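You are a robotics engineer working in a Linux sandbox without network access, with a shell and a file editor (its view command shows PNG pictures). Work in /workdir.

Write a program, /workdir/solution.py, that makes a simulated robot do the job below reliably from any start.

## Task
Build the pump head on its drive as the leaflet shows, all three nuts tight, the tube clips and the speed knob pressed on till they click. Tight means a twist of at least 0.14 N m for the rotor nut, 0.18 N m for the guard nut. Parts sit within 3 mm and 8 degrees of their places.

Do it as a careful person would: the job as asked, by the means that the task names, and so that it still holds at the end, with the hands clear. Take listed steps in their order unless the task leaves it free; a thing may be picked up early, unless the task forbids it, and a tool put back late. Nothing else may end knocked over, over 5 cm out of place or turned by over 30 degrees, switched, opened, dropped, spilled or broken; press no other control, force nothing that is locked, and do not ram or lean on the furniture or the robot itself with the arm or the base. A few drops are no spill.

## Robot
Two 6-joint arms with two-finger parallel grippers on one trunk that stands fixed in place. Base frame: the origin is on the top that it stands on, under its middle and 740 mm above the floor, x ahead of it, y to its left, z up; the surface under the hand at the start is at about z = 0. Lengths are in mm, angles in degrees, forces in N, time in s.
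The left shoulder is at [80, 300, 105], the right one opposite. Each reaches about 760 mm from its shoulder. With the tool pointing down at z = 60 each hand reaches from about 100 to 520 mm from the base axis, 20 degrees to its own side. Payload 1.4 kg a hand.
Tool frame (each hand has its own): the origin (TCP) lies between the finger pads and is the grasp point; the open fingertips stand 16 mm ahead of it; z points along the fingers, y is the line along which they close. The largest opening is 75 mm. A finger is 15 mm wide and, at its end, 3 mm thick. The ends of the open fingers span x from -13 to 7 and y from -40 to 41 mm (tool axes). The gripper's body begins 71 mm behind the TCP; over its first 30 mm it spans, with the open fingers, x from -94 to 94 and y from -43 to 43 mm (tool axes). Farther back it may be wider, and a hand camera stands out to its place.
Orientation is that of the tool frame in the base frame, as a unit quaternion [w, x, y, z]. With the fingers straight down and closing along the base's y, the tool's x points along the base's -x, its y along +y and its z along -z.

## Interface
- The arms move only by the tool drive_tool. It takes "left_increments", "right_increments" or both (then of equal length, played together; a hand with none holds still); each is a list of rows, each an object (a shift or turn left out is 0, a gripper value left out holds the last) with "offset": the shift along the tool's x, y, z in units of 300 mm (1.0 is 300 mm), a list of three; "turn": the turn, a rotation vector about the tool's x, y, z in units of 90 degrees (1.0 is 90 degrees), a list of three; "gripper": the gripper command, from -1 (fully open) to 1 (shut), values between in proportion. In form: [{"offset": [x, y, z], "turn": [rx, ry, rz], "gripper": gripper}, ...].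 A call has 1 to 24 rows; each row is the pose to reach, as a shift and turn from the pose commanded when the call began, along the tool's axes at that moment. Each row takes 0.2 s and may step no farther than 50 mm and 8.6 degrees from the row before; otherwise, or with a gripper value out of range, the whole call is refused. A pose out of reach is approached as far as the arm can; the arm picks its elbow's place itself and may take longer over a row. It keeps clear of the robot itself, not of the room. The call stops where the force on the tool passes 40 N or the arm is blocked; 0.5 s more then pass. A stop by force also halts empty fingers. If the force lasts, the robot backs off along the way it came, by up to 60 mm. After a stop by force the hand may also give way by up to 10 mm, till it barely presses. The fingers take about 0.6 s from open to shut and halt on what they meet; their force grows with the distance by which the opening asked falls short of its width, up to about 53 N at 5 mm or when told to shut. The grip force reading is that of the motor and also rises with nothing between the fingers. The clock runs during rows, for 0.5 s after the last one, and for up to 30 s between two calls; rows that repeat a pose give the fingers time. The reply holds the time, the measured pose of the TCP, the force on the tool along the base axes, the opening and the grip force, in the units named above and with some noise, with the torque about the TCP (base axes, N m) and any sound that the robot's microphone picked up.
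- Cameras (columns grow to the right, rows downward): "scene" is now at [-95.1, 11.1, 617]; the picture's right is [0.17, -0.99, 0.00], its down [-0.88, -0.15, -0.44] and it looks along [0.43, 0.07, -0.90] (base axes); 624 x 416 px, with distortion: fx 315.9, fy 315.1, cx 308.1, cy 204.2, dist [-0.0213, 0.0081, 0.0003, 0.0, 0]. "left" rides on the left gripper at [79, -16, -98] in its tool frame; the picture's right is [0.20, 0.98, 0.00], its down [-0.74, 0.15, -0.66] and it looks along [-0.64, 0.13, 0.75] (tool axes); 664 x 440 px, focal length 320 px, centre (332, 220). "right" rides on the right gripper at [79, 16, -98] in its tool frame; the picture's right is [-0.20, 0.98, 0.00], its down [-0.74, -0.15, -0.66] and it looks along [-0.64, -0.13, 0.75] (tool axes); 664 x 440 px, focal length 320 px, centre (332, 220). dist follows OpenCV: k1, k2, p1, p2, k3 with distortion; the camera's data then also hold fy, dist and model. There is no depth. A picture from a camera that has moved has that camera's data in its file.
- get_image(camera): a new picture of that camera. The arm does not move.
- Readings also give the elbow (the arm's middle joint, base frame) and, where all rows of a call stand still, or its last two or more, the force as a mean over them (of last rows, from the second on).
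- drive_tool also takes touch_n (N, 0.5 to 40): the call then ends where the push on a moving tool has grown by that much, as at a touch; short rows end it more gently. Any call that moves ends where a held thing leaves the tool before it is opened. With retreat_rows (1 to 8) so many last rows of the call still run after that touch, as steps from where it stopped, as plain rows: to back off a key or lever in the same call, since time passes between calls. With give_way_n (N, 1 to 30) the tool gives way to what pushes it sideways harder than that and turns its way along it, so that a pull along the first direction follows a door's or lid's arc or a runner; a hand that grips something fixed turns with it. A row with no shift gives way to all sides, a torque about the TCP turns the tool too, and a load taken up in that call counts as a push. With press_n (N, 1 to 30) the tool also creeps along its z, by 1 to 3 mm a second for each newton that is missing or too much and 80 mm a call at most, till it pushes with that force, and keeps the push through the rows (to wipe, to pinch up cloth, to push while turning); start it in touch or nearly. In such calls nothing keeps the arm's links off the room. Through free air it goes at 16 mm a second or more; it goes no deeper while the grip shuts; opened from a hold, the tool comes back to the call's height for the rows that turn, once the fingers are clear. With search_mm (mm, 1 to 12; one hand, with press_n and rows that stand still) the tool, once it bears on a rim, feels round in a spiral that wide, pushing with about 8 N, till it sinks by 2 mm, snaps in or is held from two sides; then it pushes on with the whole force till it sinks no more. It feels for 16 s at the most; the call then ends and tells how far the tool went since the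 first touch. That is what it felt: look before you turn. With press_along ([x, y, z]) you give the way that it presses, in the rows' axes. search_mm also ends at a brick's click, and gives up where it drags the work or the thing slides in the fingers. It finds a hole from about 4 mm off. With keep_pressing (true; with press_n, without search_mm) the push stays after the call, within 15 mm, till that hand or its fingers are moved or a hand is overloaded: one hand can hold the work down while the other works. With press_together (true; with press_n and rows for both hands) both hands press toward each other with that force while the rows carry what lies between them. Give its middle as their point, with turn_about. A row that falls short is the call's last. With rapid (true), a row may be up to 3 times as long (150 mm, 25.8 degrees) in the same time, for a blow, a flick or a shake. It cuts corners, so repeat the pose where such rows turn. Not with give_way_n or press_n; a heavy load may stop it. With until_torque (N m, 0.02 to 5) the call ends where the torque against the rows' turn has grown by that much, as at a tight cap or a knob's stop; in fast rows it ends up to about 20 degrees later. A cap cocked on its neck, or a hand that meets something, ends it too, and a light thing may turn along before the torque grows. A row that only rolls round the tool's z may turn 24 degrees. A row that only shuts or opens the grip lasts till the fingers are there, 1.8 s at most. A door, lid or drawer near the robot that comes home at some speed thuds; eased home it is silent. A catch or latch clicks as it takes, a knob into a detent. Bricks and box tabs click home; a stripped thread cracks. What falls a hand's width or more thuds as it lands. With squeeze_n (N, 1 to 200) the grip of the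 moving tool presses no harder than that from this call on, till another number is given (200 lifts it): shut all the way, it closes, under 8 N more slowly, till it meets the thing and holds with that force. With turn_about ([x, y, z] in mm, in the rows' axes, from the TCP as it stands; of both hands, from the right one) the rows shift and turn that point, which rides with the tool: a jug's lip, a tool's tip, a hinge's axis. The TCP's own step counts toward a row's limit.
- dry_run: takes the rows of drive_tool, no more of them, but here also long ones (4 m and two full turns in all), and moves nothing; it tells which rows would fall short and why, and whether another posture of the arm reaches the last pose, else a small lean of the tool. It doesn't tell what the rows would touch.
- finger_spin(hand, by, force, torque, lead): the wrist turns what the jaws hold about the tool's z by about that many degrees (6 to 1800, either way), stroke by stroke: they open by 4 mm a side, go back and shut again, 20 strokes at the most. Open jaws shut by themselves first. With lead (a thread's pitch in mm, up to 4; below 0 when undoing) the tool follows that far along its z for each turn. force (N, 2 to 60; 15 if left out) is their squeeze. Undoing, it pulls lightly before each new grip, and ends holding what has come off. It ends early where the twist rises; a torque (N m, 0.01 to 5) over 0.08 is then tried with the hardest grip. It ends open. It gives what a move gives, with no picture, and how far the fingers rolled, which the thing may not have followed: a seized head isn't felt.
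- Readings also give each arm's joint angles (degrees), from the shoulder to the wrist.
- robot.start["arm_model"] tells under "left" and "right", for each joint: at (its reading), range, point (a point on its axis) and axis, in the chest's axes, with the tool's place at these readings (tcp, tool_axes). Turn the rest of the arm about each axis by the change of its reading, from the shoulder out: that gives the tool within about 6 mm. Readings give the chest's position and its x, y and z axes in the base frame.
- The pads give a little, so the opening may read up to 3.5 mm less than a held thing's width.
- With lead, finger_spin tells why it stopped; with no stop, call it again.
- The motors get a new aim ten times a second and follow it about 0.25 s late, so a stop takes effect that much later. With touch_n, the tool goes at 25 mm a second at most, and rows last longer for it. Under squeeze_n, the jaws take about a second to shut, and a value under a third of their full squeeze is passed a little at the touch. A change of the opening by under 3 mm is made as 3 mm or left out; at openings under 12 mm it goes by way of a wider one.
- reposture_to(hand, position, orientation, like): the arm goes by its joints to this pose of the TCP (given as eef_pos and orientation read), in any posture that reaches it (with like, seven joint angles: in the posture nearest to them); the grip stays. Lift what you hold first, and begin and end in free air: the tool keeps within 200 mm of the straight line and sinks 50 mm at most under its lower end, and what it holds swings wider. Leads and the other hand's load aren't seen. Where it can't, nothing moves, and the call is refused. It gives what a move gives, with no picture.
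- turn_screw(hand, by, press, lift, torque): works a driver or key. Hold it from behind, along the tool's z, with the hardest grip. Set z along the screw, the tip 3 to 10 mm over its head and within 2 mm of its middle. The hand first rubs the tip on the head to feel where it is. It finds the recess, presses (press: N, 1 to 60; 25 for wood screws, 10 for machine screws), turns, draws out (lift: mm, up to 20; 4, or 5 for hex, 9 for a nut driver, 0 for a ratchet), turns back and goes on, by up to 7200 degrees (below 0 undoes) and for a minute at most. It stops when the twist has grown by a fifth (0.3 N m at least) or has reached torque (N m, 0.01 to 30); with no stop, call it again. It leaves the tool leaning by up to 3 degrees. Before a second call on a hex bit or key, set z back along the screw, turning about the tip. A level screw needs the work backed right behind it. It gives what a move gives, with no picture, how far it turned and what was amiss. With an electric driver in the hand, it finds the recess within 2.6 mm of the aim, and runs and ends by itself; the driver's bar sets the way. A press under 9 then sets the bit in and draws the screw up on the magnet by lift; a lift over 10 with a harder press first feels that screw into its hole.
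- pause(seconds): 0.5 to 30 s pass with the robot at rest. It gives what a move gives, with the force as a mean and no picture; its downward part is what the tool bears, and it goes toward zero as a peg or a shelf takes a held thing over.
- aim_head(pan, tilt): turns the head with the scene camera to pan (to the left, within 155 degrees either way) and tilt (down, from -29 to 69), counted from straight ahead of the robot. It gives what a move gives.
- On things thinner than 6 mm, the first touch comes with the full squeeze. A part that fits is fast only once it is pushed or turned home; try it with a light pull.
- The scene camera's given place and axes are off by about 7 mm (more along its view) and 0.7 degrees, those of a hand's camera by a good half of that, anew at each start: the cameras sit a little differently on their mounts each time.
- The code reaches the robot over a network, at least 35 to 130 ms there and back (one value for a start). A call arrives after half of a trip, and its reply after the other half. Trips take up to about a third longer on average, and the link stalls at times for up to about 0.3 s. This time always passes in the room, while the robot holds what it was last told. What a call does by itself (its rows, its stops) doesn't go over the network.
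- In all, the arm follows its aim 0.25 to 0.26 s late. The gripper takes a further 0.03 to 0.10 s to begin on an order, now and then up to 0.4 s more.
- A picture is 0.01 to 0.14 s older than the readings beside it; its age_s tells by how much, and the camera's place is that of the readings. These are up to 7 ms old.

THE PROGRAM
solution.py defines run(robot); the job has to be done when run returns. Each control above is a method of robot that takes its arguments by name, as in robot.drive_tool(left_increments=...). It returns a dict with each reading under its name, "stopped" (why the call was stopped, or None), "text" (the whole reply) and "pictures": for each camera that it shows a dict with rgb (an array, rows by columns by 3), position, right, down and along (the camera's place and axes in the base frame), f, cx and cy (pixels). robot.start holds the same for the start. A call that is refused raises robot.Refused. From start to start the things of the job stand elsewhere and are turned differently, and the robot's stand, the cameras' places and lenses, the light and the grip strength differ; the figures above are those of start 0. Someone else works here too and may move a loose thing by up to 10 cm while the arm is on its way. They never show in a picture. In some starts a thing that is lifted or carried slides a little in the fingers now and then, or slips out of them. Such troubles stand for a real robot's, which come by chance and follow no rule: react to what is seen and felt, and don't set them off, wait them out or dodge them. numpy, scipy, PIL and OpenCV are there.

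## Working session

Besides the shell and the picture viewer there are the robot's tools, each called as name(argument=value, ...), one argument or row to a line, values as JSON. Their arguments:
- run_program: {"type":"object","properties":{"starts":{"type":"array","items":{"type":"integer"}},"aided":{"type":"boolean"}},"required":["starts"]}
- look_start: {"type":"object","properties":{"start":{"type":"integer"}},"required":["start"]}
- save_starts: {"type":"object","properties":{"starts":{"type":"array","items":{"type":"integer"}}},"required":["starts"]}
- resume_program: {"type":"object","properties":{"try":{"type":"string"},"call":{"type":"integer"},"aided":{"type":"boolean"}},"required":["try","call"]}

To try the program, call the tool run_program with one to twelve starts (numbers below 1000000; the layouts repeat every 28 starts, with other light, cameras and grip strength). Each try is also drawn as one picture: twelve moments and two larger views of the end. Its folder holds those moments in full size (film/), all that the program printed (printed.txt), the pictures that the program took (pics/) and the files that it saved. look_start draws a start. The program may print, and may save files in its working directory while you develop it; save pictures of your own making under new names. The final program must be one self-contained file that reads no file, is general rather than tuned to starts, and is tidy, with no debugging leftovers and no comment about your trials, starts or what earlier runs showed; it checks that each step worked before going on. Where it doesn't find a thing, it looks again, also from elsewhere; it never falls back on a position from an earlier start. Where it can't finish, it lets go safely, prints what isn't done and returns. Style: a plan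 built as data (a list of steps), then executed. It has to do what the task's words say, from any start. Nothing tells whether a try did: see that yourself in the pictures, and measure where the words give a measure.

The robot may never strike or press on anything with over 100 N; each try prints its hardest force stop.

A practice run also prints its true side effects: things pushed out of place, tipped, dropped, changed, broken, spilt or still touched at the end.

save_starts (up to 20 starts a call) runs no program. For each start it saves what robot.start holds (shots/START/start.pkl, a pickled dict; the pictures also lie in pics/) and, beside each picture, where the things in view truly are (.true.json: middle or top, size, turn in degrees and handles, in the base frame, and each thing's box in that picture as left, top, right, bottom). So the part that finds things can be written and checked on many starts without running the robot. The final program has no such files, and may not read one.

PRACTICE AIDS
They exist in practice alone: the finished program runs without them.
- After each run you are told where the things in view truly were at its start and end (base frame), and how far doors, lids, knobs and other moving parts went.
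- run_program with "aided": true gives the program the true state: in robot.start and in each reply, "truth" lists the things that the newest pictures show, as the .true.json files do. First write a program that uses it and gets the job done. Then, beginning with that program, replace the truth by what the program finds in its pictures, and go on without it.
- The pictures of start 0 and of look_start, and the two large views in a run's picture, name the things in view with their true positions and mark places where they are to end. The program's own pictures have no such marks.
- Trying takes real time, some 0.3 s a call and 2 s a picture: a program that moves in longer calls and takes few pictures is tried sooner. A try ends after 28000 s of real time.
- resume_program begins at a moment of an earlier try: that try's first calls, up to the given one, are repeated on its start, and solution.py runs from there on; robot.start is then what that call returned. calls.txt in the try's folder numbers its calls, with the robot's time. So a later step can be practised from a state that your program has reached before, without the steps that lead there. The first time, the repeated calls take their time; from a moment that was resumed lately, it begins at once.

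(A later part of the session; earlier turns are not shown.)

```bash
cd /workdir && cat src/a_geometry.py src/b_shape.py src/c_models.py
```

```text
"""Builds the dosing pump's head on its drive.

The head camera surveys the bench, the hand cameras fit models of the parts to their edges, and a Kalman filter
learns from these fits how far the arms' readings lie from the truth. Lengths are in mm, angles in degrees.
"""
import itertools
import re
from collections import namedtuple
from functools import lru_cache

import cv2
import numpy as np
from scipy.sparse.csgraph import dijkstra
from scipy.spatial import ConvexHull
from scipy.spatial.transform import Rotation

# ---------------------------------------------------------------- geometry

norm = np.linalg.norm
inv = np.linalg.inv
UP = np.array([0.0, 0.0, 1.0])


def unit(v):
    return v / np.maximum(norm(v, axis=-1, keepdims=True), 1e-9)


def spin(axis, angle):
    """Poses turned about a coordinate axis, one for each angle."""
    angle = np.radians(angle)
    i, j = (axis + 1) % 3, (axis + 2) % 3
    pose = np.zeros(np.shape(angle) + (4, 4))
    pose[..., axis, axis] = pose[..., 3, 3] = 1
    pose[..., i, i] = pose[..., j, j] = np.cos(angle)
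    pose[..., j, i] = np.sin(angle)
    pose[..., i, j] = -np.sin(angle)
    return pose


def rot_x(angle):
    return spin(0, angle)


def rot_y(angle):
    return spin(1, angle)


def rot_z(angle):
    return spin(2, angle)


def shift(x, y, z):
    pose = np.zeros(np.broadcast(x, y, z).shape + (4, 4)) + np.eye(4)
    pose[..., 0, 3], pose[..., 1, 3], pose[..., 2, 3] = x, y, z
    return pose


def raised(pose, height):
    return shift(0, 0, height) @ pose


def frame(axes, origin):
    pose = np.eye(4)
    pose[:3, :3], pose[:3, 3] = axes, origin
    return pose


def from_twist(twist):
    """The pose for a shift and a rotation vector."""
    return frame(Rotation.from_rotvec(twist[3:], degrees=True).as_matrix(), twist[:3])


def to_twist(pose):
    turn = Rotation.from_matrix(pose[..., :3, :3].reshape(-1, 3, 3)).as_rotvec(degrees=True)
    return np.concatenate([pose[..., :3, 3], turn.reshape(pose.shape[:-2] + (3,))], axis=-1)


def adjoint(pose):
    """Carries twists from a pose's own frame to the frame that it is given in."""
    axes, matrix = pose[:3, :3], np.zeros((6, 6))
    matrix[:3, :3] = matrix[3:, 3:] = axes
    matrix[:3, 3:] = np.radians(np.cross(pose[:3, 3], axes.T).T)
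    return matrix


def apply(pose, points):
    return np.asarray(points, float) @ np.swapaxes(pose[..., :3, :3], -1, -2) + (
        pose[..., None, :3, 3] if pose.ndim > 2 else pose[:3, 3])


def blend(start, end, share):
    """The pose a share of the straight way from start to end."""
    return start @ from_twist(to_twist(inv(start) @ end) * share)


def gap(a, b):
    """Distance and angle between two poses."""
    twist = to_twist(inv(a) @ b)
    return norm(twist[..., :3], axis=-1), norm(twist[..., 3:], axis=-1)


def angle_between(a, b):
    return np.degrees(np.arccos(np.clip(np.sum(unit(a) * unit(b), axis=-1), -1, 1)))


def heading(v):
    return np.degrees(np.arctan2(v[..., 1], v[..., 0]))


def wrap(angle, period=360):
    return (angle + period / 2) % period - period / 2


# ---------------------------------------------------------------- arm kinematics

SIDE = {"left": 1, "right": -1}
DOWN = rot_y(180)
UPPER_ARM, FOREARM, WRIST_DROP, TOOL_OFFSET = 264.0, (245.0, 60.0), 74.0, (44.0, 0.0, 166.3)
JOINT_AXES = (2, 1, 1, 1, 0, 2)
JOINT_LOW = np.array([-148.0, -88.0, -88.0, -178.0, -88.0, -118.0])
JOINT_HIGH = np.array([148.0, 118.0, 85.0, -2.0, 88.0, 118.0])
LINK_MASSES = ((1, (0, 0, 130), 1.0), (2, (130, 0, 40), 1.0), (3, (20, 0, -40), 0.45), (4, (0, 0, -30), 0.4),
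               (5, (0, 0, -80), 0.75))


def arm_base(hand):
    return np.array([60.0, 300.0 * SIDE[hand], 105.0])


def link_frames(hand, joints):
    """The frames behind the six joints and, last, the tool's."""
    links = (arm_base(hand), (20, 0, 0), (0, 0, UPPER_ARM), (FOREARM[0], 0, FOREARM[1]), (0, 0, -WRIST_DROP),
             (0, 0, 0))
    frames, pose = [], np.eye(4)
    for i, (link, axis) in enumerate(zip(links, JOINT_AXES)):
        pose = pose @ shift(*link) @ spin(axis, joints[..., i])
        frames.append(pose)
    return frames + [pose @ DOWN @ shift(*TOOL_OFFSET)]


def tool_pose(hand, joints):
    return link_frames(hand, joints)[-1]


def joint_angles(hand, pose):
    """Joint angles for tool poses, with the elbow up; NaN where the arm is too short."""
    roll = pose @ inv(DOWN @ shift(*TOOL_OFFSET))
    wrist = roll[..., :3, 3] - arm_base(hand)
    swing = heading(wrist)
    local = rot_z(-swing) @ roll
    pitch = np.arctan2(local[..., 0, 2], local[..., 2, 2])
    lean = np.arcsin(np.clip(-local[..., 1, 2], -1, 1))
    twist = np.arctan2(local[..., 1, 0], local[..., 1, 1])
    out = np.hypot(wrist[..., 0], wrist[..., 1]) - 20 + WRIST_DROP * np.sin(pitch)
    up = wrist[..., 2] + WRIST_DROP * np.cos(pitch)
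    forearm = np.hypot(*FOREARM)
    cosine = (out ** 2 + up ** 2 - UPPER_ARM ** 2 - forearm ** 2) / (2 * UPPER_ARM * forearm)
    bend = np.arccos(np.where(np.abs(cosine) < 0.95, cosine, np.nan))
    shoulder = np.arctan2(out, up) - np.arctan2(forearm * np.sin(bend), UPPER_ARM + forearm * np.cos(bend))
    elbow = bend - np.arctan2(*FOREARM)
    angles = [np.radians(swing), shoulder, elbow, pitch - shoulder - elbow, lean, twist]
    return np.degrees(np.stack(angles, axis=-1))


def gravity_torques(joints):
    """Rough torques of the arm's own weight on its joints, in N m."""
    frames = link_frames("left", joints)
    torques = np.zeros(np.shape(joints))
    for link, centre, mass in LINK_MASSES:
        centre = frames[link][..., :3, :] @ np.r_[centre, 1]
        for i in range(1, link + 1):
            moment = np.cross(centre - frames[i][..., :3, 3], -9.81e-3 * mass * UP)
            torques[..., i] += np.sum(moment * frames[i][..., :3, JOINT_AXES[i]], axis=-1)
    return torques


def joint_room(joints):
    """Degrees left to the nearest joint limit."""
    return np.nan_to_num(np.minimum(joints - JOINT_LOW, JOINT_HIGH - joints).min(axis=-1), nan=-99.0)


def pointing(bearing, tilt):
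    """The tool's orientation with its camera looking along a bearing and its fingers tilted forward from straight down."""
    return rot_z(bearing) @ rot_y(-np.asarray(tilt, float)) @ DOWN


# ---------------------------------------------------------------- shapes

FACES = 14


def circle_points(x, y, z, radius, angles):
    angles = np.radians(angles)
    return np.stack([x + radius * np.cos(angles), y + radius * np.sin(angles), z + 0 * angles], axis=-1)


def hull_planes(corners):
    """The outward planes of a convex body, padded to a fixed count."""
    planes = ConvexHull(corners).equations
    planes = planes[np.unique(planes.round(3), axis=0, return_index=True)[1]]
    return np.resize(planes, (FACES, 4))


def moved_solids(solids, pose):
    return solids @ inv(pose)


def hidden(eye, points, solids, swell=0.0):
    """Which points lie behind or inside one of the solids, seen from the eye."""
    if not len(solids) or not len(points):
        return np.zeros(len(points), bool)
    planes = solids.reshape(-1, 4).astype(np.float32)
    outside = (planes[:, :3] @ eye + planes[:, 3] - swell).astype(np.float32).reshape(-1, FACES, 1)
    closing = (planes[:, :3] @ (eye - points).T.astype(np.float32)).reshape(-1, FACES, len(points))
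    closing[closing == 0] = 1e-9
    crossing = outside / closing
    enter = np.where(closing > 0, crossing, 0).max(axis=1)
    leave = np.where(closing < 0, crossing, 1).min(axis=1)
    return (enter < leave).any(axis=0)


def hulls_of(bodies):
    """The corners of all the convex solids of shapes with their poses."""
    return [apply(pose, hull) for shape, pose in bodies for hull in shape.hulls]


class Shape:
    """A thing as convex solids, and as the edge samples that a camera may see of it."""

    def __init__(self, spacing=1.5):
        self.spacing = spacing
        self.solids = np.zeros((0, FACES, 4))
        self.hulls, self.corners = [], np.zeros((0, 3))
        self.creases = np.zeros((0, 7))
        self.rounds = np.zeros((0, 12))
        self.ends = ()

    def solid(self, corners):
        self.solids = np.concatenate([self.solids, hull_planes(corners)[None]])
        self.hulls.append(corners)
        self.corners = np.concatenate(self.hulls)
        return self

    @property
    def centre(self):
        return (self.corners.min(axis=0) + self.corners.max(axis=0)) / 2

    @property
    def radius(self):
        return norm(self.corners - self.centre, axis=1).max()

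    def _along(self, start, end):
        start, end = np.asarray(start, float), np.asarray(end, float)
        count = int(np.clip(norm(end - start) / self.spacing, 3, 40))
        shares = (np.arange(count)[:, None] + 1) / (count + 1)
        return start + (end - start) * shares, np.tile(unit(end - start), (count, 1))

    def _crease(self, points, tangents, weight):
        self.creases = np.concatenate([self.creases, np.c_[points, tangents, np.full(len(points), weight)]])
        return self

    def line(self, start, end, weight=1.0):
        return self._crease(*self._along(start, end), weight)

    def circle(self, x, y, z, radius, weight=1.0, arc=(0, 360)):
        count = int(np.clip(np.radians(arc[1] - arc[0]) * radius / self.spacing, 12, 90))
        angles = arc[0] + (arc[1] - arc[0]) * (np.arange(count) + 0.5) / count
        return self._crease(circle_points(x, y, z, radius, angles), circle_points(0, 0, 0, 1, angles + 90), weight)

    def rectangle(self, x, y, z, width, depth, weight=1.0):
        corners = [(x + i * width / 2, y + j * depth / 2, z) for i, j in ((-1, -1), (1, -1), (1, 1), (-1, 1))]
        for i in range(4):
            self.line(corners[i - 1], corners[i], weight)
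        return self

    def rounding(self, start, end, radius, facing=(0, 0, 0), spread=180, weight=1.0):
        """A round surface about an axis, whose outline shows where its normal is within spread of facing."""
        points, tangents = self._along(start, end)
        rest = np.r_[weight, radius, unit(np.array(facing, float)), np.cos(np.radians(spread))]
        self.rounds = np.concatenate([self.rounds, np.c_[points, tangents, np.tile(rest, (len(points), 1))]])
        return self

    def block(self, x, y, width, depth, foot, top):
        return self.solid(np.array(list(itertools.product(
            (x - width / 2, x + width / 2), (y - depth / 2, y + depth / 2), (foot, top)))))

    def box(self, x, y, width, depth, foot, top, weight=1.0, foot_weight=0.4):
        self.block(x, y, width, depth, foot, top)
        self.rectangle(x, y, top, width, depth, weight).rectangle(x, y, foot, width, depth, foot_weight)
        for i, j in itertools.product((-0.5, 0.5), repeat=2):
            self.line((x + i * width, y + j * depth, foot), (x + i * width, y + j * depth, top), weight)
        return self

    def column(self, x, y, radius, foot, top):
        angles = np.arange(12) * 30.0
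        return self.solid(np.concatenate([circle_points(x, y, z, radius, angles) for z in (foot, top)]))

    def rod(self, x, y, radius, foot, top, weight=1.0):
        return self.column(x, y, radius, foot, top).rounding((x, y, foot), (x, y, top), radius, weight=weight)

    def bored(self, top, through):
        """Notes a hole along the z axis, from the foot on."""
        self.ends = ((0, -1, True), (top, 1, through))
        return self

    def edges(self, eye):
        """Points, tangents and weights of the edges and outlines for an eye given in the shape's frame."""
        centres, tangents, weights, radii, facing, limit = np.split(self.rounds, (3, 6, 7, 8, 11), axis=1)
        toward = eye - centres
        toward -= tangents * np.sum(toward * tangents, axis=1, keepdims=True)
        sine = radii / np.maximum(norm(toward, axis=1, keepdims=True), radii)
        across = np.cross(tangents, unit(toward)) * np.sqrt(1 - sine ** 2)
        samples = [self.creases]
        for side in (1, -1):
            normals = unit(toward) * sine + side * across
            shows = np.sum(normals * facing, axis=1, keepdims=True) >= limit
            samples.append(np.c_[centres + radii * normals, tangents, weights * shows])
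        samples = np.concatenate(samples)
        return samples[:, :3], samples[:, 3:6], samples[:, 6]


# ---------------------------------------------------------------- the things, each in its own frame, foot at z = 0

QUARTERS = list(itertools.product((-1, 1), repeat=2))
DECK = 55.0
SHAFT, SHAFT_TOP, SQUARE_TOP = (-27.5, 10.0), 102.0, 79.0
POST_SPAN, POST_TOP = 64.2, 113.0
STUB, STUB_TOP = (84.8, -40.1), 68.0
SOCKET_SPAN, SOCKET_Y, SOCKET_TOP = 26.05, -52.2, 65.3
PIN_SPAN, PIN_TOP = 18.0, 34.0
ROLLER_SEAT = 8.0
ROTOR_BASE, HUB_TOP, PLATE_HEIGHT, TRACK_HEIGHT, GUARD_HEIGHT, PEG_LENGTH = 7.0, 26.0, 8.0, 37.0, 8.0, 9.2
BOARD_TOP, GUARD_REST = 14.0, 10.0


def drive_shape():
    shape, bevel = Shape(2.0), 3.5
    x, y, z = 112.5 - bevel, 70 - bevel, DECK - bevel
    shape.block(0, 0, 2 * x + bevel, 2 * y + bevel, 0, z + bevel / 2).block(0, 0, 2 * x, 2 * y, 0, DECK)
    for side in (1, -1):
        shape.rounding((-x, side * y, z), (x, side * y, z), bevel, (0, side, 1), 47)
        shape.rounding((side * x, -y, z), (side * x, y, z), bevel, (side, 0, 1), 47)
        post, socket = (SHAFT[0] + side * POST_SPAN, SHAFT[1]), (SHAFT[0] + side * SOCKET_SPAN, SOCKET_Y)
        shape.rod(*post, 2.85, DECK, POST_TOP).circle(*post, POST_TOP, 2.3, 0.3)
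        shape.box(*socket, 21.6, 17.5, DECK, SOCKET_TOP, foot_weight=1).rectangle(*socket, SOCKET_TOP, 10.5, 6.45)
    for i, j in QUARTERS:
        shape.rounding((i * x, j * y, bevel), (i * x, j * y, z), bevel, (i, j, 0), 47)
    shape.box(*SHAFT, 7.6, 7.6, DECK, SQUARE_TOP, 0.5, 0.3)
    shape.rod(*SHAFT, 2.85, SQUARE_TOP, SHAFT_TOP).circle(*SHAFT, SHAFT_TOP, 2.3, 0.3)
    shape.rod(*STUB, 2.9, DECK, STUB_TOP).circle(*STUB, STUB_TOP, 2.3, 0.3).circle(*STUB, DECK, 2.9, 0.3)
    return shape.rectangle(84.7, 30.1, DECK, 40, 20)


def rotor_shape():
    shape = Shape().box(0, 0, 50, 50, 0, ROTOR_BASE).box(0, 0, 13.5, 13.5, ROTOR_BASE, HUB_TOP)
    for i, j in QUARTERS:
        pin = (i * PIN_SPAN, j * PIN_SPAN)
        shape.rod(*pin, 2.48, ROTOR_BASE, PIN_TOP).circle(*pin, PIN_TOP, 2.0, 0.3)
    return shape.rectangle(0, 0, HUB_TOP, 9.1, 9.1)


def plate_shape():
    shape = Shape().box(0, 0, 50, 50, 0.3, PLATE_HEIGHT - 0.3, foot_weight=1).circle(0, 0, PLATE_HEIGHT - 0.3, 3.4, 0.5)
    for i, j in QUARTERS:
        shape.circle(i * PIN_SPAN, j * PIN_SPAN, PLATE_HEIGHT - 0.3, 2.85, 0.5)
    return shape


def roller_shape():
    shape = Shape(1.2).rod(0, 0, 11, 0.4, 17.6)
    for z in (0.4, 17.6):
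        shape.circle(0, 0, z, 11).circle(0, 0, z, 2.7)
    return shape


def nut_shape():
    shape = Shape(1.2).rod(0, 0, 13.3, 6, 16).rod(0, 0, 7.5, 0, 6).circle(0, 0, 0, 7.5).bored(16, True)
    return shape.circle(0, 0, 16, 13.3).circle(0, 0, 6, 13.3).circle(0, 0, 16, 3.35).circle(0, 0, 0, 3.35)


def knob_shape():
    shape = Shape(1.2).rod(0, 0, 12.65, 0, 17.5).column(0, 0, 11.5, 0, 19.3).bored(19.3, False)
    return shape.circle(0, 0, 19.3, 11.5).circle(0, 0, 17.5, 12.65, 0.6).circle(0, 0, 0, 12.65).circle(0, 0, 0, 3.2)


def clip_shape():
    width, depth, slot, floor, top = 19.5, 15.3, 6.2, 15.6, 29.6
    shape = Shape(1.2).box(0, 0, 9.6, 5.4, 0.2, PEG_LENGTH, foot_weight=1).block(0, 0, width, depth, PEG_LENGTH, floor)
    shape.rectangle(0, 0, PEG_LENGTH, width, depth)
    for side in (1, -1):
        prong = (side * (width + slot) / 4, 0, (width - slot) / 2, depth)
        shape.block(*prong, floor, top).rectangle(*prong[:2], top, *prong[2:])
        shape.line((-slot / 2, side * depth / 2, floor), (slot / 2, side * depth / 2, floor))
    for i, j in QUARTERS:
        shape.line((i * width / 2, j * depth / 2, PEG_LENGTH), (i * width / 2, j * depth / 2, top))
        shape.line((i * slot / 2, j * depth / 2, floor), (i * slot / 2, j * depth / 2, top))
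    return shape


def track_shape():
    shape, arc, inner, outer, top = Shape(2.0), (-39.7, 219.7), 39.9, 51.0, TRACK_HEIGHT - 0.2
    angles = np.linspace(*arc, 19)
    for i in range(18):
        shape.solid(np.concatenate([circle_points(0, 0, z, radius, angles[i:i + 2])
                                    for z in (0, top) for radius in (inner + 0.3, outer)]))
    for radius in (inner, outer):
        shape.circle(0, 0, top, radius, 1, arc).circle(0, 0, 0.2, radius, 0.6, arc)
    shape.rounding((0, 0, 0), (0, 0, top), outer, (0, 1, 0), 130)
    for end in arc:
        face = [circle_points(0, 0, z, radius, end) for z, radius in ((0, inner), (top, inner), (top, outer), (0, outer))]
        for i in range(4):
            shape.line(face[i - 1], face[i])
    for side, middle in ((1, 0), (-1, 180)):
        x = side * POST_SPAN
        shape.rod(x, 0, 8.9, 0, top).block(side * 54, 0, 10, 10, 0, top).circle(x, 0, top, 3.6)
        shape.circle(x, 0, top, 8.9, 1, (middle - 145, middle + 145)).circle(x, 0, 0.2, 8.9, 0.6)
    return shape


def guard_shape():
    shape, top = Shape(2.0), GUARD_HEIGHT
    for side in (1, -1):
        shape.block(side * 47.6, 0, 60.8, 56, 0, top).block(0, side * 22.6, 40, 10.8, 0, top)
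        shape.circle(side * POST_SPAN, 0, top, 3.4, 0.6)
    for i, j in QUARTERS:
        shape.line((i * 78, j * 28, 0), (i * 78, j * 28, top), 0.5)
    return shape.rectangle(0, 0, top, 156, 56).rectangle(0, 0, 0, 156, 56, 0.7).circle(0, 0, top, 17.1)


def leaflet_shape():
    face = np.array([(0, -210, 12), (0, 210, 12), (138, 210, 273), (138, -210, 273)], float)
    shape = Shape(6.0).solid(np.concatenate([face, face * (1, 1, 0)]))
    for i in range(4):
        shape.line(face[i - 1], face[i])
    return shape


def board_shape():
    shape = Shape(3.0).box(0, 0, 136, 184, 0, BOARD_TOP)
    for x, y in itertools.product((-46, 0, 46), (-69, -23, 23, 69)):
        shape.column(x, y, 2.5, BOARD_TOP, BOARD_TOP + 7)
    return shape


def rack_shape():
    shape = Shape(3.0).box(0, 0, 46, 196, 0, 30).block(0, 0, 19, 171, 30, 80)
    for y in range(-76, 77, 38):
        shape.circle(0, y, 79, 7.5, 0.5).circle(0, y, 30, 8.5, 0.5)
    return shape


Grasp = namedtuple("Grasp", "pose width point tilt cost")
Rest = namedtuple("Rest", "turn period tipping cost")
Kind = namedtuple("Kind", "shape turns grasps rests squeeze colour")
ROUND = rot_z(np.arange(0, 360, 15))


def grasps(grips, tilts, depths):
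    """Tool poses for grips (point, bearing, width, cost), with the point at each depth along the fingers."""
    return [Grasp(shift(*point) @ pointing(bearing, tilt) @ shift(0, 0, -depth), width, point, tilt, cost + depth_cost)
            for point, bearing, width, cost in grips for depth, depth_cost in depths for tilt in tilts]


def resting(shape, turn):
    """The pose of a turned shape that stands on z = 0 with its centre over the origin."""
    centre = apply(turn, shape.centre)
    return shift(-centre[0], -centre[1], -apply(turn, shape.corners)[:, 2].min()) @ turn


def part_kinds():
    steep, around = range(-20, 51, 10), range(-180, 180, 10)
    quarters, halves = rot_z([0, 90, 180, 270]), rot_z([0, 180])
    shallow, small = ((12.5, 1), (11, 0), (9.5, 0)), ((6, 0), (10, 2), (14, 6))
    upright, overturned, on_side = Rest(np.eye(4), 0, 30, 0), Rest(rot_y(180), 0, 30, 0), Rest(rot_y(90), 360, 20, 4)
    wall = [(circle_points(0, 0, 26, 45.5, 90 + turn), turn + back, 11.1, abs(turn) / 12)
            for turn in (0, -20, 20, -40, 40) for back in (0, 180)]
    clip_grips = [((0, 0, 20), 90, 20, 0), ((0, 0, 20), 0, 16, 1)]
    end_on = [Grasp(shift(0, 0, 15) @ rot_x(90) @ pointing(0, tilt) @ shift(0, 0, -8), 30, (0, 0, 15), tilt, 5)
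              for tilt in around]
    nut = (ROUND, grasps([((0, 0, 10), 0, 26.6, 0)], around, small),
           [upright._replace(tipping=20), overturned, on_side._replace(tipping=10), Rest(rot_y(43), 360, 0, None),
            Rest(rot_y(65), 360, 0, None)], 20)
    return {
        "rotor": Kind(rotor_shape(), quarters, grasps([((0, 0, 4.5), 0, 50, 0)], steep, shallow),
                      [Rest(np.eye(4), 90, 0, 0)], 35, "steel"),
        "plate": Kind(plate_shape(), quarters, grasps([((0, 0, 5), 0, 50, 0)], steep, shallow),
                      [Rest(np.eye(4), 90, 0, 0)], 30, "black"),
        "track": Kind(track_shape(), rot_z([0]), grasps(wall, steep, ((4, 0), (9, 2))), [Rest(np.eye(4), 360, 0, 0)], 45, "teal"),
        "guard": Kind(guard_shape(), halves, grasps([((x, 0, 4), 0, 56, abs(x) / 4) for x in (0, -15, 15)], steep,
                                                    ((7, 0), (10, 1), (13, 3))), [Rest(np.eye(4), 180, 0, 0)], 40, "orange"),
        "roller": Kind(roller_shape(), np.concatenate([ROUND, ROUND @ shift(0, 0, 18) @ rot_y(180)]),
                       grasps([((0, 0, 10), 0, 22, 0)], around, small), [upright, on_side._replace(period=180)], 20, "white"),
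        "brass nut": Kind(nut_shape(), *nut, "brass"),
        "black nut": Kind(nut_shape(), *nut, "black"),
        "knob": Kind(knob_shape(), ROUND, grasps([((0, 0, 11), 0, 26, 0)], around, small),
                     [upright, overturned, on_side], 25, "black"),
        **{f"{colour} clip": Kind(clip_shape(), halves, grasps(clip_grips, around, small) + end_on,
                                  [Rest(rot_x(90), 360, 20, 0), Rest(rot_y(90), 360, 20, 2), Rest(rot_x(180), 180, 0, None),
                                   Rest(np.eye(4), 180, 0, 8)], 25, colour) for colour in ("blue", "red")},
    }


KINDS = part_kinds()
KINDS.update({name: Kind(shape, None, [], [Rest(np.eye(4), period, 0, 0)], 0, colour) for name, shape, period, colour in (
    ("drive", drive_shape(), 360, "cream"), ("leaflet", leaflet_shape(), 360, "paper"),
    ("board", board_shape(), 180, "slate"), ("rack", rack_shape(), 180, "steel"))})

GUARD_STAND = Shape().block(0, 0, 90, 12, -GUARD_REST, 0).block(-45, 0, 14, 62, -GUARD_REST, 0).block(45, 0, 14, 62, -GUARD_REST, 0)
FINGER_EDGES = (((-42.0, 1.55, -27.5), (-6.1, -0.4, 12.45)), ((-6.1, -0.4, 12.45), (6.4, -0.54, 12.9)),
                ((6.5, 2.5, 14.2), (6.3, 7.2, -10.9)), ((6.4, 7.9, -14.0), (6.4, 20.8, -44.4)))
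FINGER_PIECES = (((-6.5, -0.5, 13), (6.5, -0.5, 13), (-6.5, 2.5, 14), (6.5, 2.5, 14),
                  (-29, 1, -13), (6.5, 1, -13), (-29, 7.5, -13), (6.5, 7.5, -13)),
                 ((-29, 1, -13), (6.5, 1, -13), (-29, 7.5, -13), (6.5, 7.5, -13),
                  (-66, 3, -54), (6.5, 3, -54), (-66, 25, -54), (6.5, 25, -54)))


@lru_cache(maxsize=64)
def gripper_shape(opening):
    """What the hand's own camera sees of it, in the tool's frame."""
    shape = Shape().block(-44, 0, 104, 150, -90, -52)
    for side in (1, -1):
        for piece in FINGER_PIECES:
            shape.solid((np.array(piece) + (0, opening / 2, 0)) * (1, side, 1))
        for edge in FINGER_EDGES:
            shape.line(*(np.array(edge) + (0, opening / 2, 0)) * (1, side, 1))
    return shape


def finger_balls():
    """Balls (x, y, z, radius) that fill the finger on the +y side when the hand is shut."""
    balls = []
    for z in (13.5, 10.5, 7, 3, -1.5, -6.5, -12, -19, -27, -36, -46):
        inner, outer = np.interp(z, (-54, 13), (3, -0.5)), np.interp(z, (-54, -13, 14), (25, 7.5, 2.5))
        radius = (outer - inner) / 2
        far = np.interp(z - radius / 2, (-55, -33, 14), (-96, -49, -6.5))
        count = int((6.5 - far) / (2 * radius + 1)) + 1
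        balls += [(x, inner + radius, z, radius) for x in np.linspace(far + radius, 6.8 - radius, count)]
    return np.array(balls)


FINGER_BALLS = finger_balls()
PALM_BALLS = np.array([(x, y, -70, 19) for x in (-80, -56, -32, -8) for y in (-30, 0, 30)]
                      + [(-44, 0, z, 36) for z in (-105, -135, -165)] + [(-85, 0, -100, 20)])
CAMERA_BALLS = np.array([(87, -18, -108, 19), (60, -15, -119, 8), (40, -12, -120, 8), (20, -9, -121, 8)])
LINK_BALLS = {1: np.array([(0, 0, z, 48) for z in (20, 70, 120, 170, 220, 264)]),
              2: np.array([(x, 0, 60, 40) for x in (40, 90, 140, 190, 245)]),
              3: np.array([(0, 0, -35, 40), (60, 0, -72, 38)])}


def hand_balls(hand, opening):
    fingers = FINGER_BALLS + (0, opening / 2, 0, 0)
    return np.concatenate([fingers, fingers * (1, -1, 1, 1), PALM_BALLS, CAMERA_BALLS * (1, SIDE[hand], 1, 1)])
```

```bash
cd /workdir && cat src/d_vision.py src/da_survey.py src/e_filter.py
```

```text
# ---------------------------------------------------------------- matching shapes to pictures

Outline = namedtuple("Outline", "points pixels normals weights motion share")
Match = namedtuple("Match", "pose quality information pull share")
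BINS = 8
EDGE_NOISE = 0.9


def sample_image(image, pixels):
    pixels = np.asarray(pixels, np.float32)
    return cv2.remap(image, pixels, None, cv2.INTER_LINEAR, borderMode=cv2.BORDER_REPLICATE)


class Picture:
    """One picture. Poses and solids given to it are in its camera's frame."""

    def __init__(self, data):
        self.rgb = np.asarray(data["rgb"], np.float32)
        self.size = np.array(self.rgb.shape[1::-1])
        self.focal = np.array([data["f"], data.get("fy", data["f"])])
        self.middle = np.array([data["cx"], data["cy"]])
        self.distortion = np.array(data.get("dist", [0, 0]), float)[:2]
        axes = Rotation.from_matrix(np.array([data["right"], data["down"], data["along"]]).T).as_matrix()
        self.given_pose = frame(axes, data["position"])
        smooth = cv2.GaussianBlur(self.rgb, (0, 0), 0.6)
        self.slopes = [cv2.Scharr(smooth, -1, *order, scale=1 / (32 * np.sqrt(3))) for order in ((1, 0), (0, 1))]
        self.grain = max(1.5, 2.2 * np.percentile(norm(np.concatenate(self.slopes, axis=2), axis=2), 35))
        self._maps = {}

    def project(self, points):
        flat = points[..., :2] / np.maximum(points[..., 2:], 1)
        square = np.minimum(np.sum(flat ** 2, axis=-1, keepdims=True), 3)
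        return flat * (1 + square * (self.distortion[0] + square * self.distortion[1])) * self.focal + self.middle

    def rays(self, pixels):
        seen = flat = (np.asarray(pixels) - self.middle) / self.focal
        for _ in range(4):
            square = np.sum(flat ** 2, axis=-1, keepdims=True)
            flat = seen / (1 + square * (self.distortion[0] + square * self.distortion[1]))
        return np.concatenate([flat, np.ones_like(flat[..., :1])], axis=-1)

    def shows(self, points, border=3):
        pixels = self.project(points)
        return (points[..., 2] > 20) & np.all((pixels > border) & (pixels < self.size - 1 - border), axis=-1)

    def outline(self, shape, pose, blockers, limit=900):
        """The visible edge samples of a shape, and how they move in the picture as the shape is twisted."""
        eye = inv(pose)[:3, 3]
        points, tangents, weights = shape.edges(eye)
        slant = norm(np.cross(tangents, unit(points - eye)), axis=1)
        chosen = np.flatnonzero((weights > 0) & (slant > 0.2))
        chosen = chosen[::len(chosen) // (2 * limit) + 1]
        chosen = chosen[~hidden(eye, points[chosen], shape.solids, -0.25)]
        whole = weights[chosen].sum()
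        seen = apply(pose, points[chosen])
        chosen = chosen[self.shows(seen) & ~hidden(np.zeros(3), seen, blockers, 0.6)]
        points, tangents, weights = points[chosen], tangents[chosen], weights[chosen]
        pixels = self.project(apply(pose, points))
        steps = [np.eye(3)[i] + 0 * points for i in range(3)] + [np.radians(np.cross(axis, points)) for axis in np.eye(3)]
        motion = (self.project(apply(pose, points + 0.01 * np.array(steps + [tangents]))) - pixels) / 0.01
        normals = unit(motion[6])[:, ::-1] * (1, -1)
        length = np.minimum(norm(motion[6], axis=1) * shape.spacing / 2, 1)
        return Outline(points, pixels, normals, weights * length, motion[:6], weights.sum() / max(whole, 1e-9))

    def nearest_edges(self, pixels, normals, reach):
        """For each sample the distance along its normal to the likeliest edge, and how clear that edge is."""
        steps = np.arange(-reach - 0.5, reach + 0.6, 0.5)
        tangents = normals[:, ::-1] * (1, -1)
        line = pixels[:, None] + normals[:, None] * steps[:, None]
        dx, dy = (sum(sample_image(slope, line + tangents[:, None] * k) for k in (-1, 0, 1)) / 3 for slope in self.slopes)
        across = norm(dx * normals[:, None, :1] + dy * normals[:, None, 1:], axis=2)
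        along = norm(dx * tangents[:, None, :1] + dy * tangents[:, None, 1:], axis=2)[:, 1:-1]
        before, peak, after = across[:, :-2], across[:, 1:-1], across[:, 2:]
        crest = (peak >= before) & (peak > after)
        offsets = steps[1:-1] + crest * 0.25 * (before - after) / np.minimum(before - 2 * peak + after, -1e-6)
        clear = crest * peak ** 2 / (peak ** 2 + 5 * along ** 2 + self.grain ** 2)
        best = np.argmax(clear * peak ** 0.4 * np.exp(-1.2 * (offsets / reach) ** 2), axis=1)
        rows = np.arange(len(best))
        return offsets[rows, best], clear[rows, best]

    def edge_maps(self, blur):
        """How clearly edges of each direction run near each pixel; about zero on plain and on busy ground."""
        if blur not in self._maps:
            if blur:
                self._maps[blur] = np.array([cv2.GaussianBlur(layer, (0, 0), blur) for layer in self.edge_maps(0)])
            else:
                dx, dy = self.slopes
                xx, xy, yy = (np.sum(a * b, axis=2) for a, b in ((dx, dx), (dx, dy), (dy, dy)))
                total = xx + yy + np.float32((1.5 * self.grain) ** 2)
                turns = np.arange(BINS, dtype=np.float32) * np.float32(np.pi / BINS)
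                layers = np.array([((xx * c * c + 2 * xy * c * s + yy * s * s) / total) ** 3
                                   for c, s in zip(np.cos(turns), np.sin(turns))])
                self._maps[0] = layers - layers.mean(axis=0)
        return self._maps[blur]

    def support(self, outline, twists, blur):
        """How well the outline lies on edges after each of the twists."""
        some = slice(None, None, len(outline.weights) // 110 + 1)
        motion = outline.motion[:, some].astype(np.float32)
        pixels = outline.pixels[some].astype(np.float32) + np.tensordot(twists.astype(np.float32), motion, 1)
        pixels = np.clip(pixels + 0.5, 0, (self.size - 1).astype(np.float32)).astype(np.int32)
        bins = np.round(heading(outline.normals[some]) * BINS / 180).astype(np.int32) % BINS
        index = (bins * self.size[1] + pixels[..., 1]) * self.size[0] + pixels[..., 0]
        return self.edge_maps(blur).ravel()[index] @ outline.weights[some] / outline.weights[some].sum()

    def search(self, outline, cov, keep=3):
        """The best few twists, well apart from each other, out of those that the covariance allows."""
        rng = np.random.default_rng(0)
        root = np.linalg.cholesky(cov + 1e-9 * np.eye(6))
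        across = np.einsum("knc,nc->nk", outline.motion, outline.normals) @ root
        spreads, axes = np.linalg.eigh(across.T @ across / len(across))
        spreads, root = np.sqrt(np.maximum(spreads, 1e-9)), root @ axes
        blurs = [1.0, 2.0, 4.0]
        while len(blurs) > 1 and np.prod(np.maximum(3.5 * spreads / blurs[-2], 1)) < 4000:
            blurs.pop()
        count = int(np.clip(np.prod(np.maximum(3.5 * spreads / blurs[-1], 1)), 60, 12000))
        draws = rng.normal(size=(count, 6)) * np.where(spreads > blurs[-1] / 2, 1.2, 0)
        for blur in blurs[::-1] + [1.0]:
            scores = self.support(outline, draws @ root.T, blur) * np.exp(-0.015 * np.sum(draws ** 2, axis=1))
            best = []
            while len(best) < (keep if blur == 1 else 4 * keep) and scores.max() > -1:
                best.append((scores.max(), draws[scores.argmax()]))
                scores[norm((draws - best[-1][1]) * spreads, axis=1) < 2 * blur] = -2
            jitter = rng.normal(size=(60, 1, 6)) * np.minimum(0.5 * blur / spreads, 0.5)
            jitter[0] = 0
            draws = (np.array([draw for _, draw in best]) + jitter).reshape(-1, 6)
        return [(score, root @ draw) for score, draw in best]

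    def refine(self, shape, expected, cov, blockers, twist=np.zeros(6), reaches=(4, 3, 2, 2)):
        """Draws the shape's edges onto the picture's. The pull is the information times the twist still to go."""
        stiffness = inv(cov + 1e-8 * np.eye(6))
        for reach in reaches:
            pose = expected @ from_twist(twist)
            outline = self.outline(shape, pose, blockers)
            if len(outline.weights) < 15:
                return Match(pose, 0.0, np.zeros((6, 6)), np.zeros(6), outline.share)
            offsets, clear = self.nearest_edges(outline.pixels, outline.normals, reach)
            slope = np.einsum("knc,nc->nk", outline.motion, outline.normals)
            step = np.zeros(6)
            for _ in range(4):
                misses = offsets - slope @ step
                trust = outline.weights * clear ** 2 / (1 + (misses / (0.3 * reach)) ** 2) ** 2 / EDGE_NOISE ** 2
                information, pull = slope.T @ (slope * trust[:, None]), slope.T @ (trust * offsets)
                step = np.linalg.solve(information + stiffness, pull - stiffness @ twist)
            twist = twist + step
        quality = np.sum(outline.weights * clear * np.exp(-0.5 * (misses / 0.8) ** 2)) / outline.weights.sum()
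        return Match(expected @ from_twist(twist), quality, information, pull - information @ step, outline.share)

    def hole_agreement(self, shape, pose):
        """1 if the end of a shape that faces the camera shows a hole just as it should, -1 if not, 0 if no end shows."""
        for z, facing, has_hole in shape.ends:
            if facing * pose[:3, 2] @ unit(-apply(pose, (0, 0, z))) > 0.3:
                middle, ring = (sample_image(self.rgb, self.project(apply(pose, circle_points(0, 0, z, radius, np.arange(0, 360, 30))))[None])
                                for radius in (1.2, 6))
                return 1 if (middle.mean() < 0.8 * np.median(ring.mean(axis=-1))) == has_hole else -1
        return 0

    def merit(self, shape, match):
        return match.quality + 0.08 * self.hole_agreement(shape, match.pose)

    def match(self, shape, guesses, blockers, keep=3):
        """Matches for the best of the guesses, each a pose with its covariance, the best first."""
        leads = []
        for pose, cov in guesses:
            outline = self.outline(shape, pose, blockers, 150)
            if len(outline.weights) >= 15:
                leads += [(score, pose, cov, twist) for score, twist in self.search(outline, cov, 2)]
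        leads.sort(key=lambda lead: -lead[0])
        matches = [(self.refine(shape, pose, cov, blockers, twist), pose, cov) for _, pose, cov, twist in leads[:keep]]
        return sorted(matches, key=lambda found: -self.merit(shape, found[0]))


# ---------------------------------------------------------------- searching the bench in a picture

# Colours as logarithms, less the bench top's: brightness, red over blue, green over both; then the brightness's spread.
COLOURS = {"bench": (0, 0, 0, 0.17), "cream": (0.3, 0.14, 0.03, 0.15), "paper": (0.3, 0.1, 0.01, 0.3),
           "slate": (0.05, -0.11, 0, 0.15), "steel": (-0.15, -0.04, 0, 0.3),
           "black": (-0.85, -0.08, 0, 0.27), "white": (0.52, 0.05, 0, 0.19), "teal": (-0.75, -0.62, 0.24, 0.35),
           "orange": (-0.05, 0.5, 0.02, 0.25), "brass": (-0.15, 0.86, 0.28, 0.4), "blue": (-0.35, -1.1, -0.05, 0.45),
           "red": (-0.75, 1.25, -0.6, 0.5)}
SMALL_COLOURS = ("white", "brass", "blue", "red", "black")
TINTS = np.array([[1 / 3, 1, -0.5], [1 / 3, 0, 1], [1 / 3, -1, -0.5]], np.float32)
CELL = 3.0
GRID = np.stack(np.meshgrid(np.arange(0, 660, CELL), np.arange(-600, 600, CELL), [0], indexing="ij"), axis=-1)[:, :, 0]


def likeness(tints, colour):
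    *mean, spread = COLOURS[colour]
    hue = 0.045 + 0.32 * np.hypot(*mean[1:]) + 0.04 * abs(mean[0])
    misses = np.clip(tints, *np.float32([(-1, -9, -9), (0.6, 9, 9)])) - np.float32(mean)
    return np.exp(-0.5 * np.sum(np.square(misses / np.float32([spread, hue, 0.7 * hue])), axis=-1))


def disc_mean(layer, outer, inner=-1.0):
    steps = np.arange(-int(outer / CELL), int(outer / CELL) + 1) * CELL
    radii = np.hypot(steps[:, None], steps)
    kernel = np.float32((radii <= outer) & (radii > inner))
    return cv2.filter2D(np.float32(layer), -1, kernel / kernel.sum())


def peaks(scores, apart, count):
    """The cells of the best scores that lie well apart."""
    scores, cells = scores.copy(), []
    for _ in range(count):
        cells.append(np.unravel_index(scores.argmax(), scores.shape))
        scores[norm(GRID - GRID[cells[-1]], axis=-1) < apart] = -1
    return cells


class TopView:
    """A picture laid over a grid of the bench, less what is covered by things that are known."""

    def __init__(self, picture, eye, hulls, balls):
        self.picture, self.eye = picture, eye
        self.free = np.ones(picture.rgb.shape[:2], np.uint8)
        self._pixels, self._edges = {}, {}
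        for centre, radius in zip(apply(inv(eye), balls[:, :3]), balls[:, 3]):
            if centre[2] > radius + 20:
                cv2.circle(self.free, picture.project(centre).astype(int).tolist(),
                           int(picture.focal[0] * radius * norm(centre) / centre[2] ** 2), 0, -1)
        self.uncovered = self.free
        self.cover(hulls)
        self.uncovered = self.free
        self.tints = np.log(picture.rgb + 3) @ TINTS
        near = self.in_sight(0) & (norm(GRID - (260, 0, 0), axis=-1) < 380)
        self.tints -= np.median(self.layer(0)[near], axis=0) if near.any() else 0

    def cover(self, hulls, floor=0.0):
        """Leaves out what these solids hide of all that is higher than the floor, in place of the ones given before."""
        self.free = self.uncovered.copy()
        for corners in (apply(inv(self.eye), np.maximum(hull, (-np.inf, -np.inf, floor))) for hull in hulls):
            ahead, behind = corners[corners[:, 2] > 10], corners[corners[:, 2] <= 10]
            cuts = [a + (b - a) * (a[2] - 10) / (a[2] - b[2]) for a in ahead for b in behind]
            if len(ahead):
                pixels = np.clip(self.picture.project(np.array([*ahead, *cuts])), -2e4, 2e4)
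                outline = cv2.convexHull(pixels.round().astype(np.int32))
                cv2.polylines(cv2.fillConvexPoly(self.free, outline, 0), [outline], True, 0, 4)

    def pixels(self, height):
        if height not in self._pixels:
            points = apply(inv(self.eye), GRID + height * UP)
            self._pixels[height] = np.float32(self.picture.project(points)), self.picture.shows(points)
        return self._pixels[height]

    def in_sight(self, height):
        pixels, shown = self.pixels(height)
        return shown & (sample_image(self.free, pixels) > 0)

    def layer(self, height):
        return sample_image(self.tints, self.pixels(height)[0])

    def colour_share(self, kind, pose):
        """How much of a thing's upper faces has its colour."""
        points = apply(inv(self.eye) @ pose, top_points(kind.shape, 30))
        return likeness(sample_image(self.tints, self.picture.project(points)[None]), kind.colour).mean()

    def likeliest_colour(self, shape, pose):
        """Which of the small things' colours fills the outline of a shape, posed in the camera's frame."""
        shares = np.random.default_rng(0).dirichlet(np.full(len(shape.corners), 3 / len(shape.corners)), 150)
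        pixels = self.picture.project(apply(pose, shares @ shape.corners))[None]
        tints = sample_image(self.tints, pixels)[sample_image(self.uncovered, pixels) > 0]
        return max(("bench", *SMALL_COLOURS),
                   key=lambda colour: likeness(tints, colour).sum() * (0.4 if colour == "bench" else 1))

    def spots(self, colour, count, height, ground, region):
        """Scores and centres of the spots at a height that have a small thing's colour and size, on a ground's colour."""
        seen, tints, usual = region & self.in_sight(height), self.layer(height), np.float32(COLOURS[ground][:3])
        plain = np.float32(seen * likeness((tints - usual) / 1.6, "bench"))
        tints = tints - (cv2.GaussianBlur((tints - usual) * plain[..., None], (0, 0), 8)
                         / (cv2.GaussianBlur(plain, (0, 0), 8)[..., None] + 1e-3))
        alike, bare, around = seen * likeness(tints, colour), seen * likeness(tints, ground), disc_mean(seen, 27, 19) + 0.05
        scores = (disc_mean(alike, 9) * np.clip(1 - 1.5 * disc_mean(alike * (1 - bare), 27, 19) / around, 0, 1)
                  * np.minimum(2 * disc_mean(bare, 27, 19) / around, 1))
        return [(scores[cell], GRID[cell] + height * UP) for cell in peaks(scores, 20, count)]

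    def blots(self, kind, count):
        """The centres of busy patches that have a thing's colour and size."""
        slope = np.sum(np.square(np.concatenate(self.picture.slopes, axis=2)), axis=2)
        busy = sample_image(slope / (slope + np.float32(2 * self.picture.grain) ** 2), self.pixels(12)[0]) ** 2
        busy *= self.in_sight(12) * np.sqrt(likeness(self.layer(12), kind.colour))
        return [GRID[cell] for cell in peaks(cv2.GaussianBlur(disc_mean(busy, 30), (0, 0), 3), 30, count)]

    def edges(self, height, tangent):
        """How clearly edges with a tangent run through each cell."""
        key = (height, *tangent)
        if key not in self._edges:
            pixels, shown = self.pixels(height)
            step = self.picture.project(apply(inv(self.eye), GRID[2::4, 2::4] + height * UP + unit(tangent))) - pixels[2::4, 2::4]
            bins = np.round(heading(step) * BINS / 180 + BINS / 2).astype(int).repeat(4, axis=0).repeat(4, axis=1) % BINS
            columns, rows = np.moveaxis(np.where(shown[..., None], pixels + 0.5, 0).astype(int), -1, 0)
            self._edges[key] = self.picture.edge_maps(1.5)[bins, rows, columns]
        return self._edges[key]

    def sweep(self, kind, foot, count):
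        """The poses at which a large thing's upper edges and colour are found."""
        shape, high = kind.shape, np.array([0, 0, 1e4])
        points, tangents, weights = shape.edges(high)
        chosen = np.flatnonzero((weights > 0.45) & (np.abs(tangents[:, 2]) < 0.9) & ~hidden(high, points, shape.solids, -0.25))
        chosen = chosen[::len(chosen) // 45 + 1]
        points, tangents, faces = points[chosen], tangents[chosen], top_points(shape, 20)
        heights = [(np.round((some[:, 2] + foot) / step) * step).tolist() for some, step in ((points, 4), (faces, 20))]
        sight = {height: self.in_sight(height) for height in heights[0]}
        alike = {height: self.in_sight(height) * likeness(self.layer(height), kind.colour) for height in heights[1]}
        best, yaws = np.zeros(GRID.shape[:2], np.float32), np.zeros(GRID.shape[:2])
        for yaw in np.arange(0, kind.rests[0].period, 500 / shape.radius):
            turned = np.round(2 * apply(rot_z(yaw), tangents)) + 0.0
            on_edges = gather([self.edges(height, tangent) * sight[height] for height, tangent in zip(heights[0], turned)],
                              apply(rot_z(yaw), points))
            scores = on_edges * (0.3 + gather([alike[height] for height in heights[1]], apply(rot_z(yaw), faces)))
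            yaws[scores > best] = yaw
            best = np.maximum(best, scores)
        return [shift(*GRID[cell][:2], foot) @ rot_z(yaws[cell]) for cell in peaks(best, 20, count)]


def gather(layers, offsets):
    """For each cell the mean of the layers, each read at its offset from that cell."""
    total = np.zeros(GRID.shape[:2], np.float32)
    for layer, (i, j) in zip(layers, np.round(offsets[:, :2] / CELL).astype(int)):
        total[max(-i, 0):-i if i > 0 else None, max(-j, 0):-j if j > 0 else None] += layer[
            max(i, 0):i if i < 0 else None, max(j, 0):j if j < 0 else None]
    return total / len(layers)


def top_points(shape, count):
    """Points spread over the faces of a shape that show from above."""
    low, high = shape.corners.min(axis=0), shape.corners.max(axis=0)
    points = np.random.default_rng(0).uniform(low, high, (12 * count, 3)) * (1, 1, 0) + (high[2] + 1) * UP
    normals, depths = shape.solids[..., 2:3], -(shape.solids[..., :3] @ points.T + shape.solids[..., 3:] + 0.0)
    with np.errstate(divide="ignore", invalid="ignore"):
        drops = -depths / np.where(np.abs(normals) < 1e-6, 1e-9, normals)
    enter = np.where(normals > -1e-6, drops, -np.inf).max(axis=1)
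    leave = np.where(normals <= -1e-6, drops, np.inf).min(axis=1)
    drop = np.where(enter < leave, enter, np.inf).min(axis=0)
    return (points - drop[:, None].clip(0, 1e4) * UP)[drop < 1e3][:count]


# ---------------------------------------------------------------- estimating where everything truly is

STATES = 220
MATCH_FLOOR = np.diag([0.15, 0.15, 0.35, 0.1, 0.1, 0.1]) ** 2


class Estimate(namedtuple("Estimate", "pose slope")):
    """A pose, and the twist in its own frame for a change of each of the filter's states."""

    @classmethod
    def exact(cls, pose):
        return cls(pose, np.zeros((6, STATES)))

    def __matmul__(self, other):
        return Estimate(self.pose @ other.pose, adjoint(inv(other.pose)) @ self.slope + other.slope)

    def inverse(self):
        return Estimate(inv(self.pose), -adjoint(self.pose) @ self.slope)


def spread_in(pose, point, sigmas):
    """The covariance of twists in a pose's frame, for sigmas along its parent's axes and about one of its points."""
    carry = adjoint(inv(pose) @ shift(*apply(pose, point)))
    return carry @ np.diag(np.square(sigmas)) @ carry.T


class Filter:
    """An iterated Kalman filter over the errors of the arms and cameras and the poses of the things."""

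    def __init__(self):
        self.mean, self.cov, self.used = np.zeros(STATES), np.zeros((STATES, STATES)), 0

    def add(self, sigmas, mean=0.0):
        block = slice(self.used, self.used + 6)
        self.used += 6
        self.renew(block, np.diag(np.square(sigmas)), mean)
        return block

    def renew(self, block, cov, mean=0.0):
        self.cov[block, :] = self.cov[:, block] = 0
        self.cov[block, block], self.mean[block] = cov, mean

    def fade(self, block, share, sigmas):
        """Keeps a share of what is known of a passing error."""
        self.mean[block] *= share
        self.cov[block, :] *= share
        self.cov[:, block] *= share
        self.cov[block, block] += np.diag(np.square(sigmas)) * (1 - share ** 2)

    def rebase(self, block, estimate):
        """Makes a block stand for the error of an estimate."""
        change = np.eye(STATES)
        change[block] = estimate.slope
        self.cov, self.mean[block] = change @ self.cov @ change.T, 0

    def twist(self, block):
        slope = np.zeros((6, STATES))
        slope[:, block] = np.eye(6)
        return Estimate(from_twist(self.mean[block]), slope)

    def spread(self, estimate):
        return estimate.slope @ self.cov @ estimate.slope.T

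    def update(self, relation, pose, information, pull=np.zeros(6)):
        """Takes in that relation() was measured to be this pose."""
        before = self.mean.copy()
        for _ in range(3):
            estimate = relation()
            shared = self.cov @ estimate.slope.T
            gain = shared @ inv(np.eye(6) + information @ estimate.slope @ shared)
            miss = to_twist(inv(estimate.pose) @ pose) + estimate.slope @ (self.mean - before)
            self.mean = before + gain @ (information @ miss + pull)
        self.cov -= gain @ information @ shared.T
        self.cov = (self.cov + self.cov.T) / 2

    def take_match(self, relation, match, centre, doubt=1.0):
        """Takes in a match, allowing for the errors that all of its edge samples share."""
        view = Rotation.align_vectors(unit(apply(match.pose, centre)), UP)[0].as_matrix()
        carry = adjoint(inv(match.pose) @ frame(view, apply(match.pose, centre)))
        damping = inv(np.eye(6) + match.information @ carry @ MATCH_FLOOR @ carry.T * doubt ** 2)
        self.update(relation, match.pose, damping @ match.information, damping @ match.pull)


class Thing:
    """A thing on the bench, in a hand or on another thing, which is then its parent."""

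    def __init__(self, filter_, name, kind):
        self.filter, self.name, self.kind, self.shape = filter_, name, kind, kind.shape
        self.block = filter_.add(np.zeros(6))
        self.parent, self.anchor = None, None
        self.seen_close, self.seen_from, self.shunned = False, None, []

    def within_parent(self):
        return Estimate.exact(self.anchor) @ self.filter.twist(self.block)

    def locate(self):
        return self.parent.locate() @ self.within_parent() if self.parent else self.within_parent()

    @property
    def small(self):
        return self.shape.radius < 25

    @property
    def known(self):
        return self.anchor is not None and getattr(self.parent, "known", True)

    @property
    def pose(self):
        return self.locate().pose

    @property
    def centre(self):
        return apply(self.pose, self.shape.centre)

    def put(self, pose, sigmas, parent=None):
        """Starts afresh from a pose in the parent's frame."""
        self.parent, self.anchor = parent, pose
        self.filter.renew(self.block, spread_in(pose, self.shape.centre, sigmas))

    def forget(self):
        self.parent, self.anchor, self.seen_close, self.shunned = None, None, False, []

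    def hand_to(self, parent):
        estimate = parent.locate().inverse() @ self.locate() if parent else self.locate()
        self.filter.rebase(self.block, estimate)
        self.parent, self.anchor = parent, estimate.pose

    def relabel(self, turn):
        """Takes a like turn of the thing for its pose."""
        estimate = self.within_parent() @ Estimate.exact(turn)
        self.filter.rebase(self.block, estimate)
        self.anchor = estimate.pose

    def loosen(self, sigmas, point=None):
        """Allows that it has moved by so much along its parent's axes, and turned so much about a point of its own."""
        point = self.shape.centre if point is None else point
        self.filter.cov[self.block, self.block] += spread_in(self.within_parent().pose, point, sigmas)

    def pin(self, pose, sigmas, point=None):
        """Takes in that it lies at a pose in its parent's frame, within the sigmas."""
        point = self.shape.centre if point is None else point
        self.filter.update(self.within_parent, pose, inv(spread_in(pose, point, sigmas)))
```

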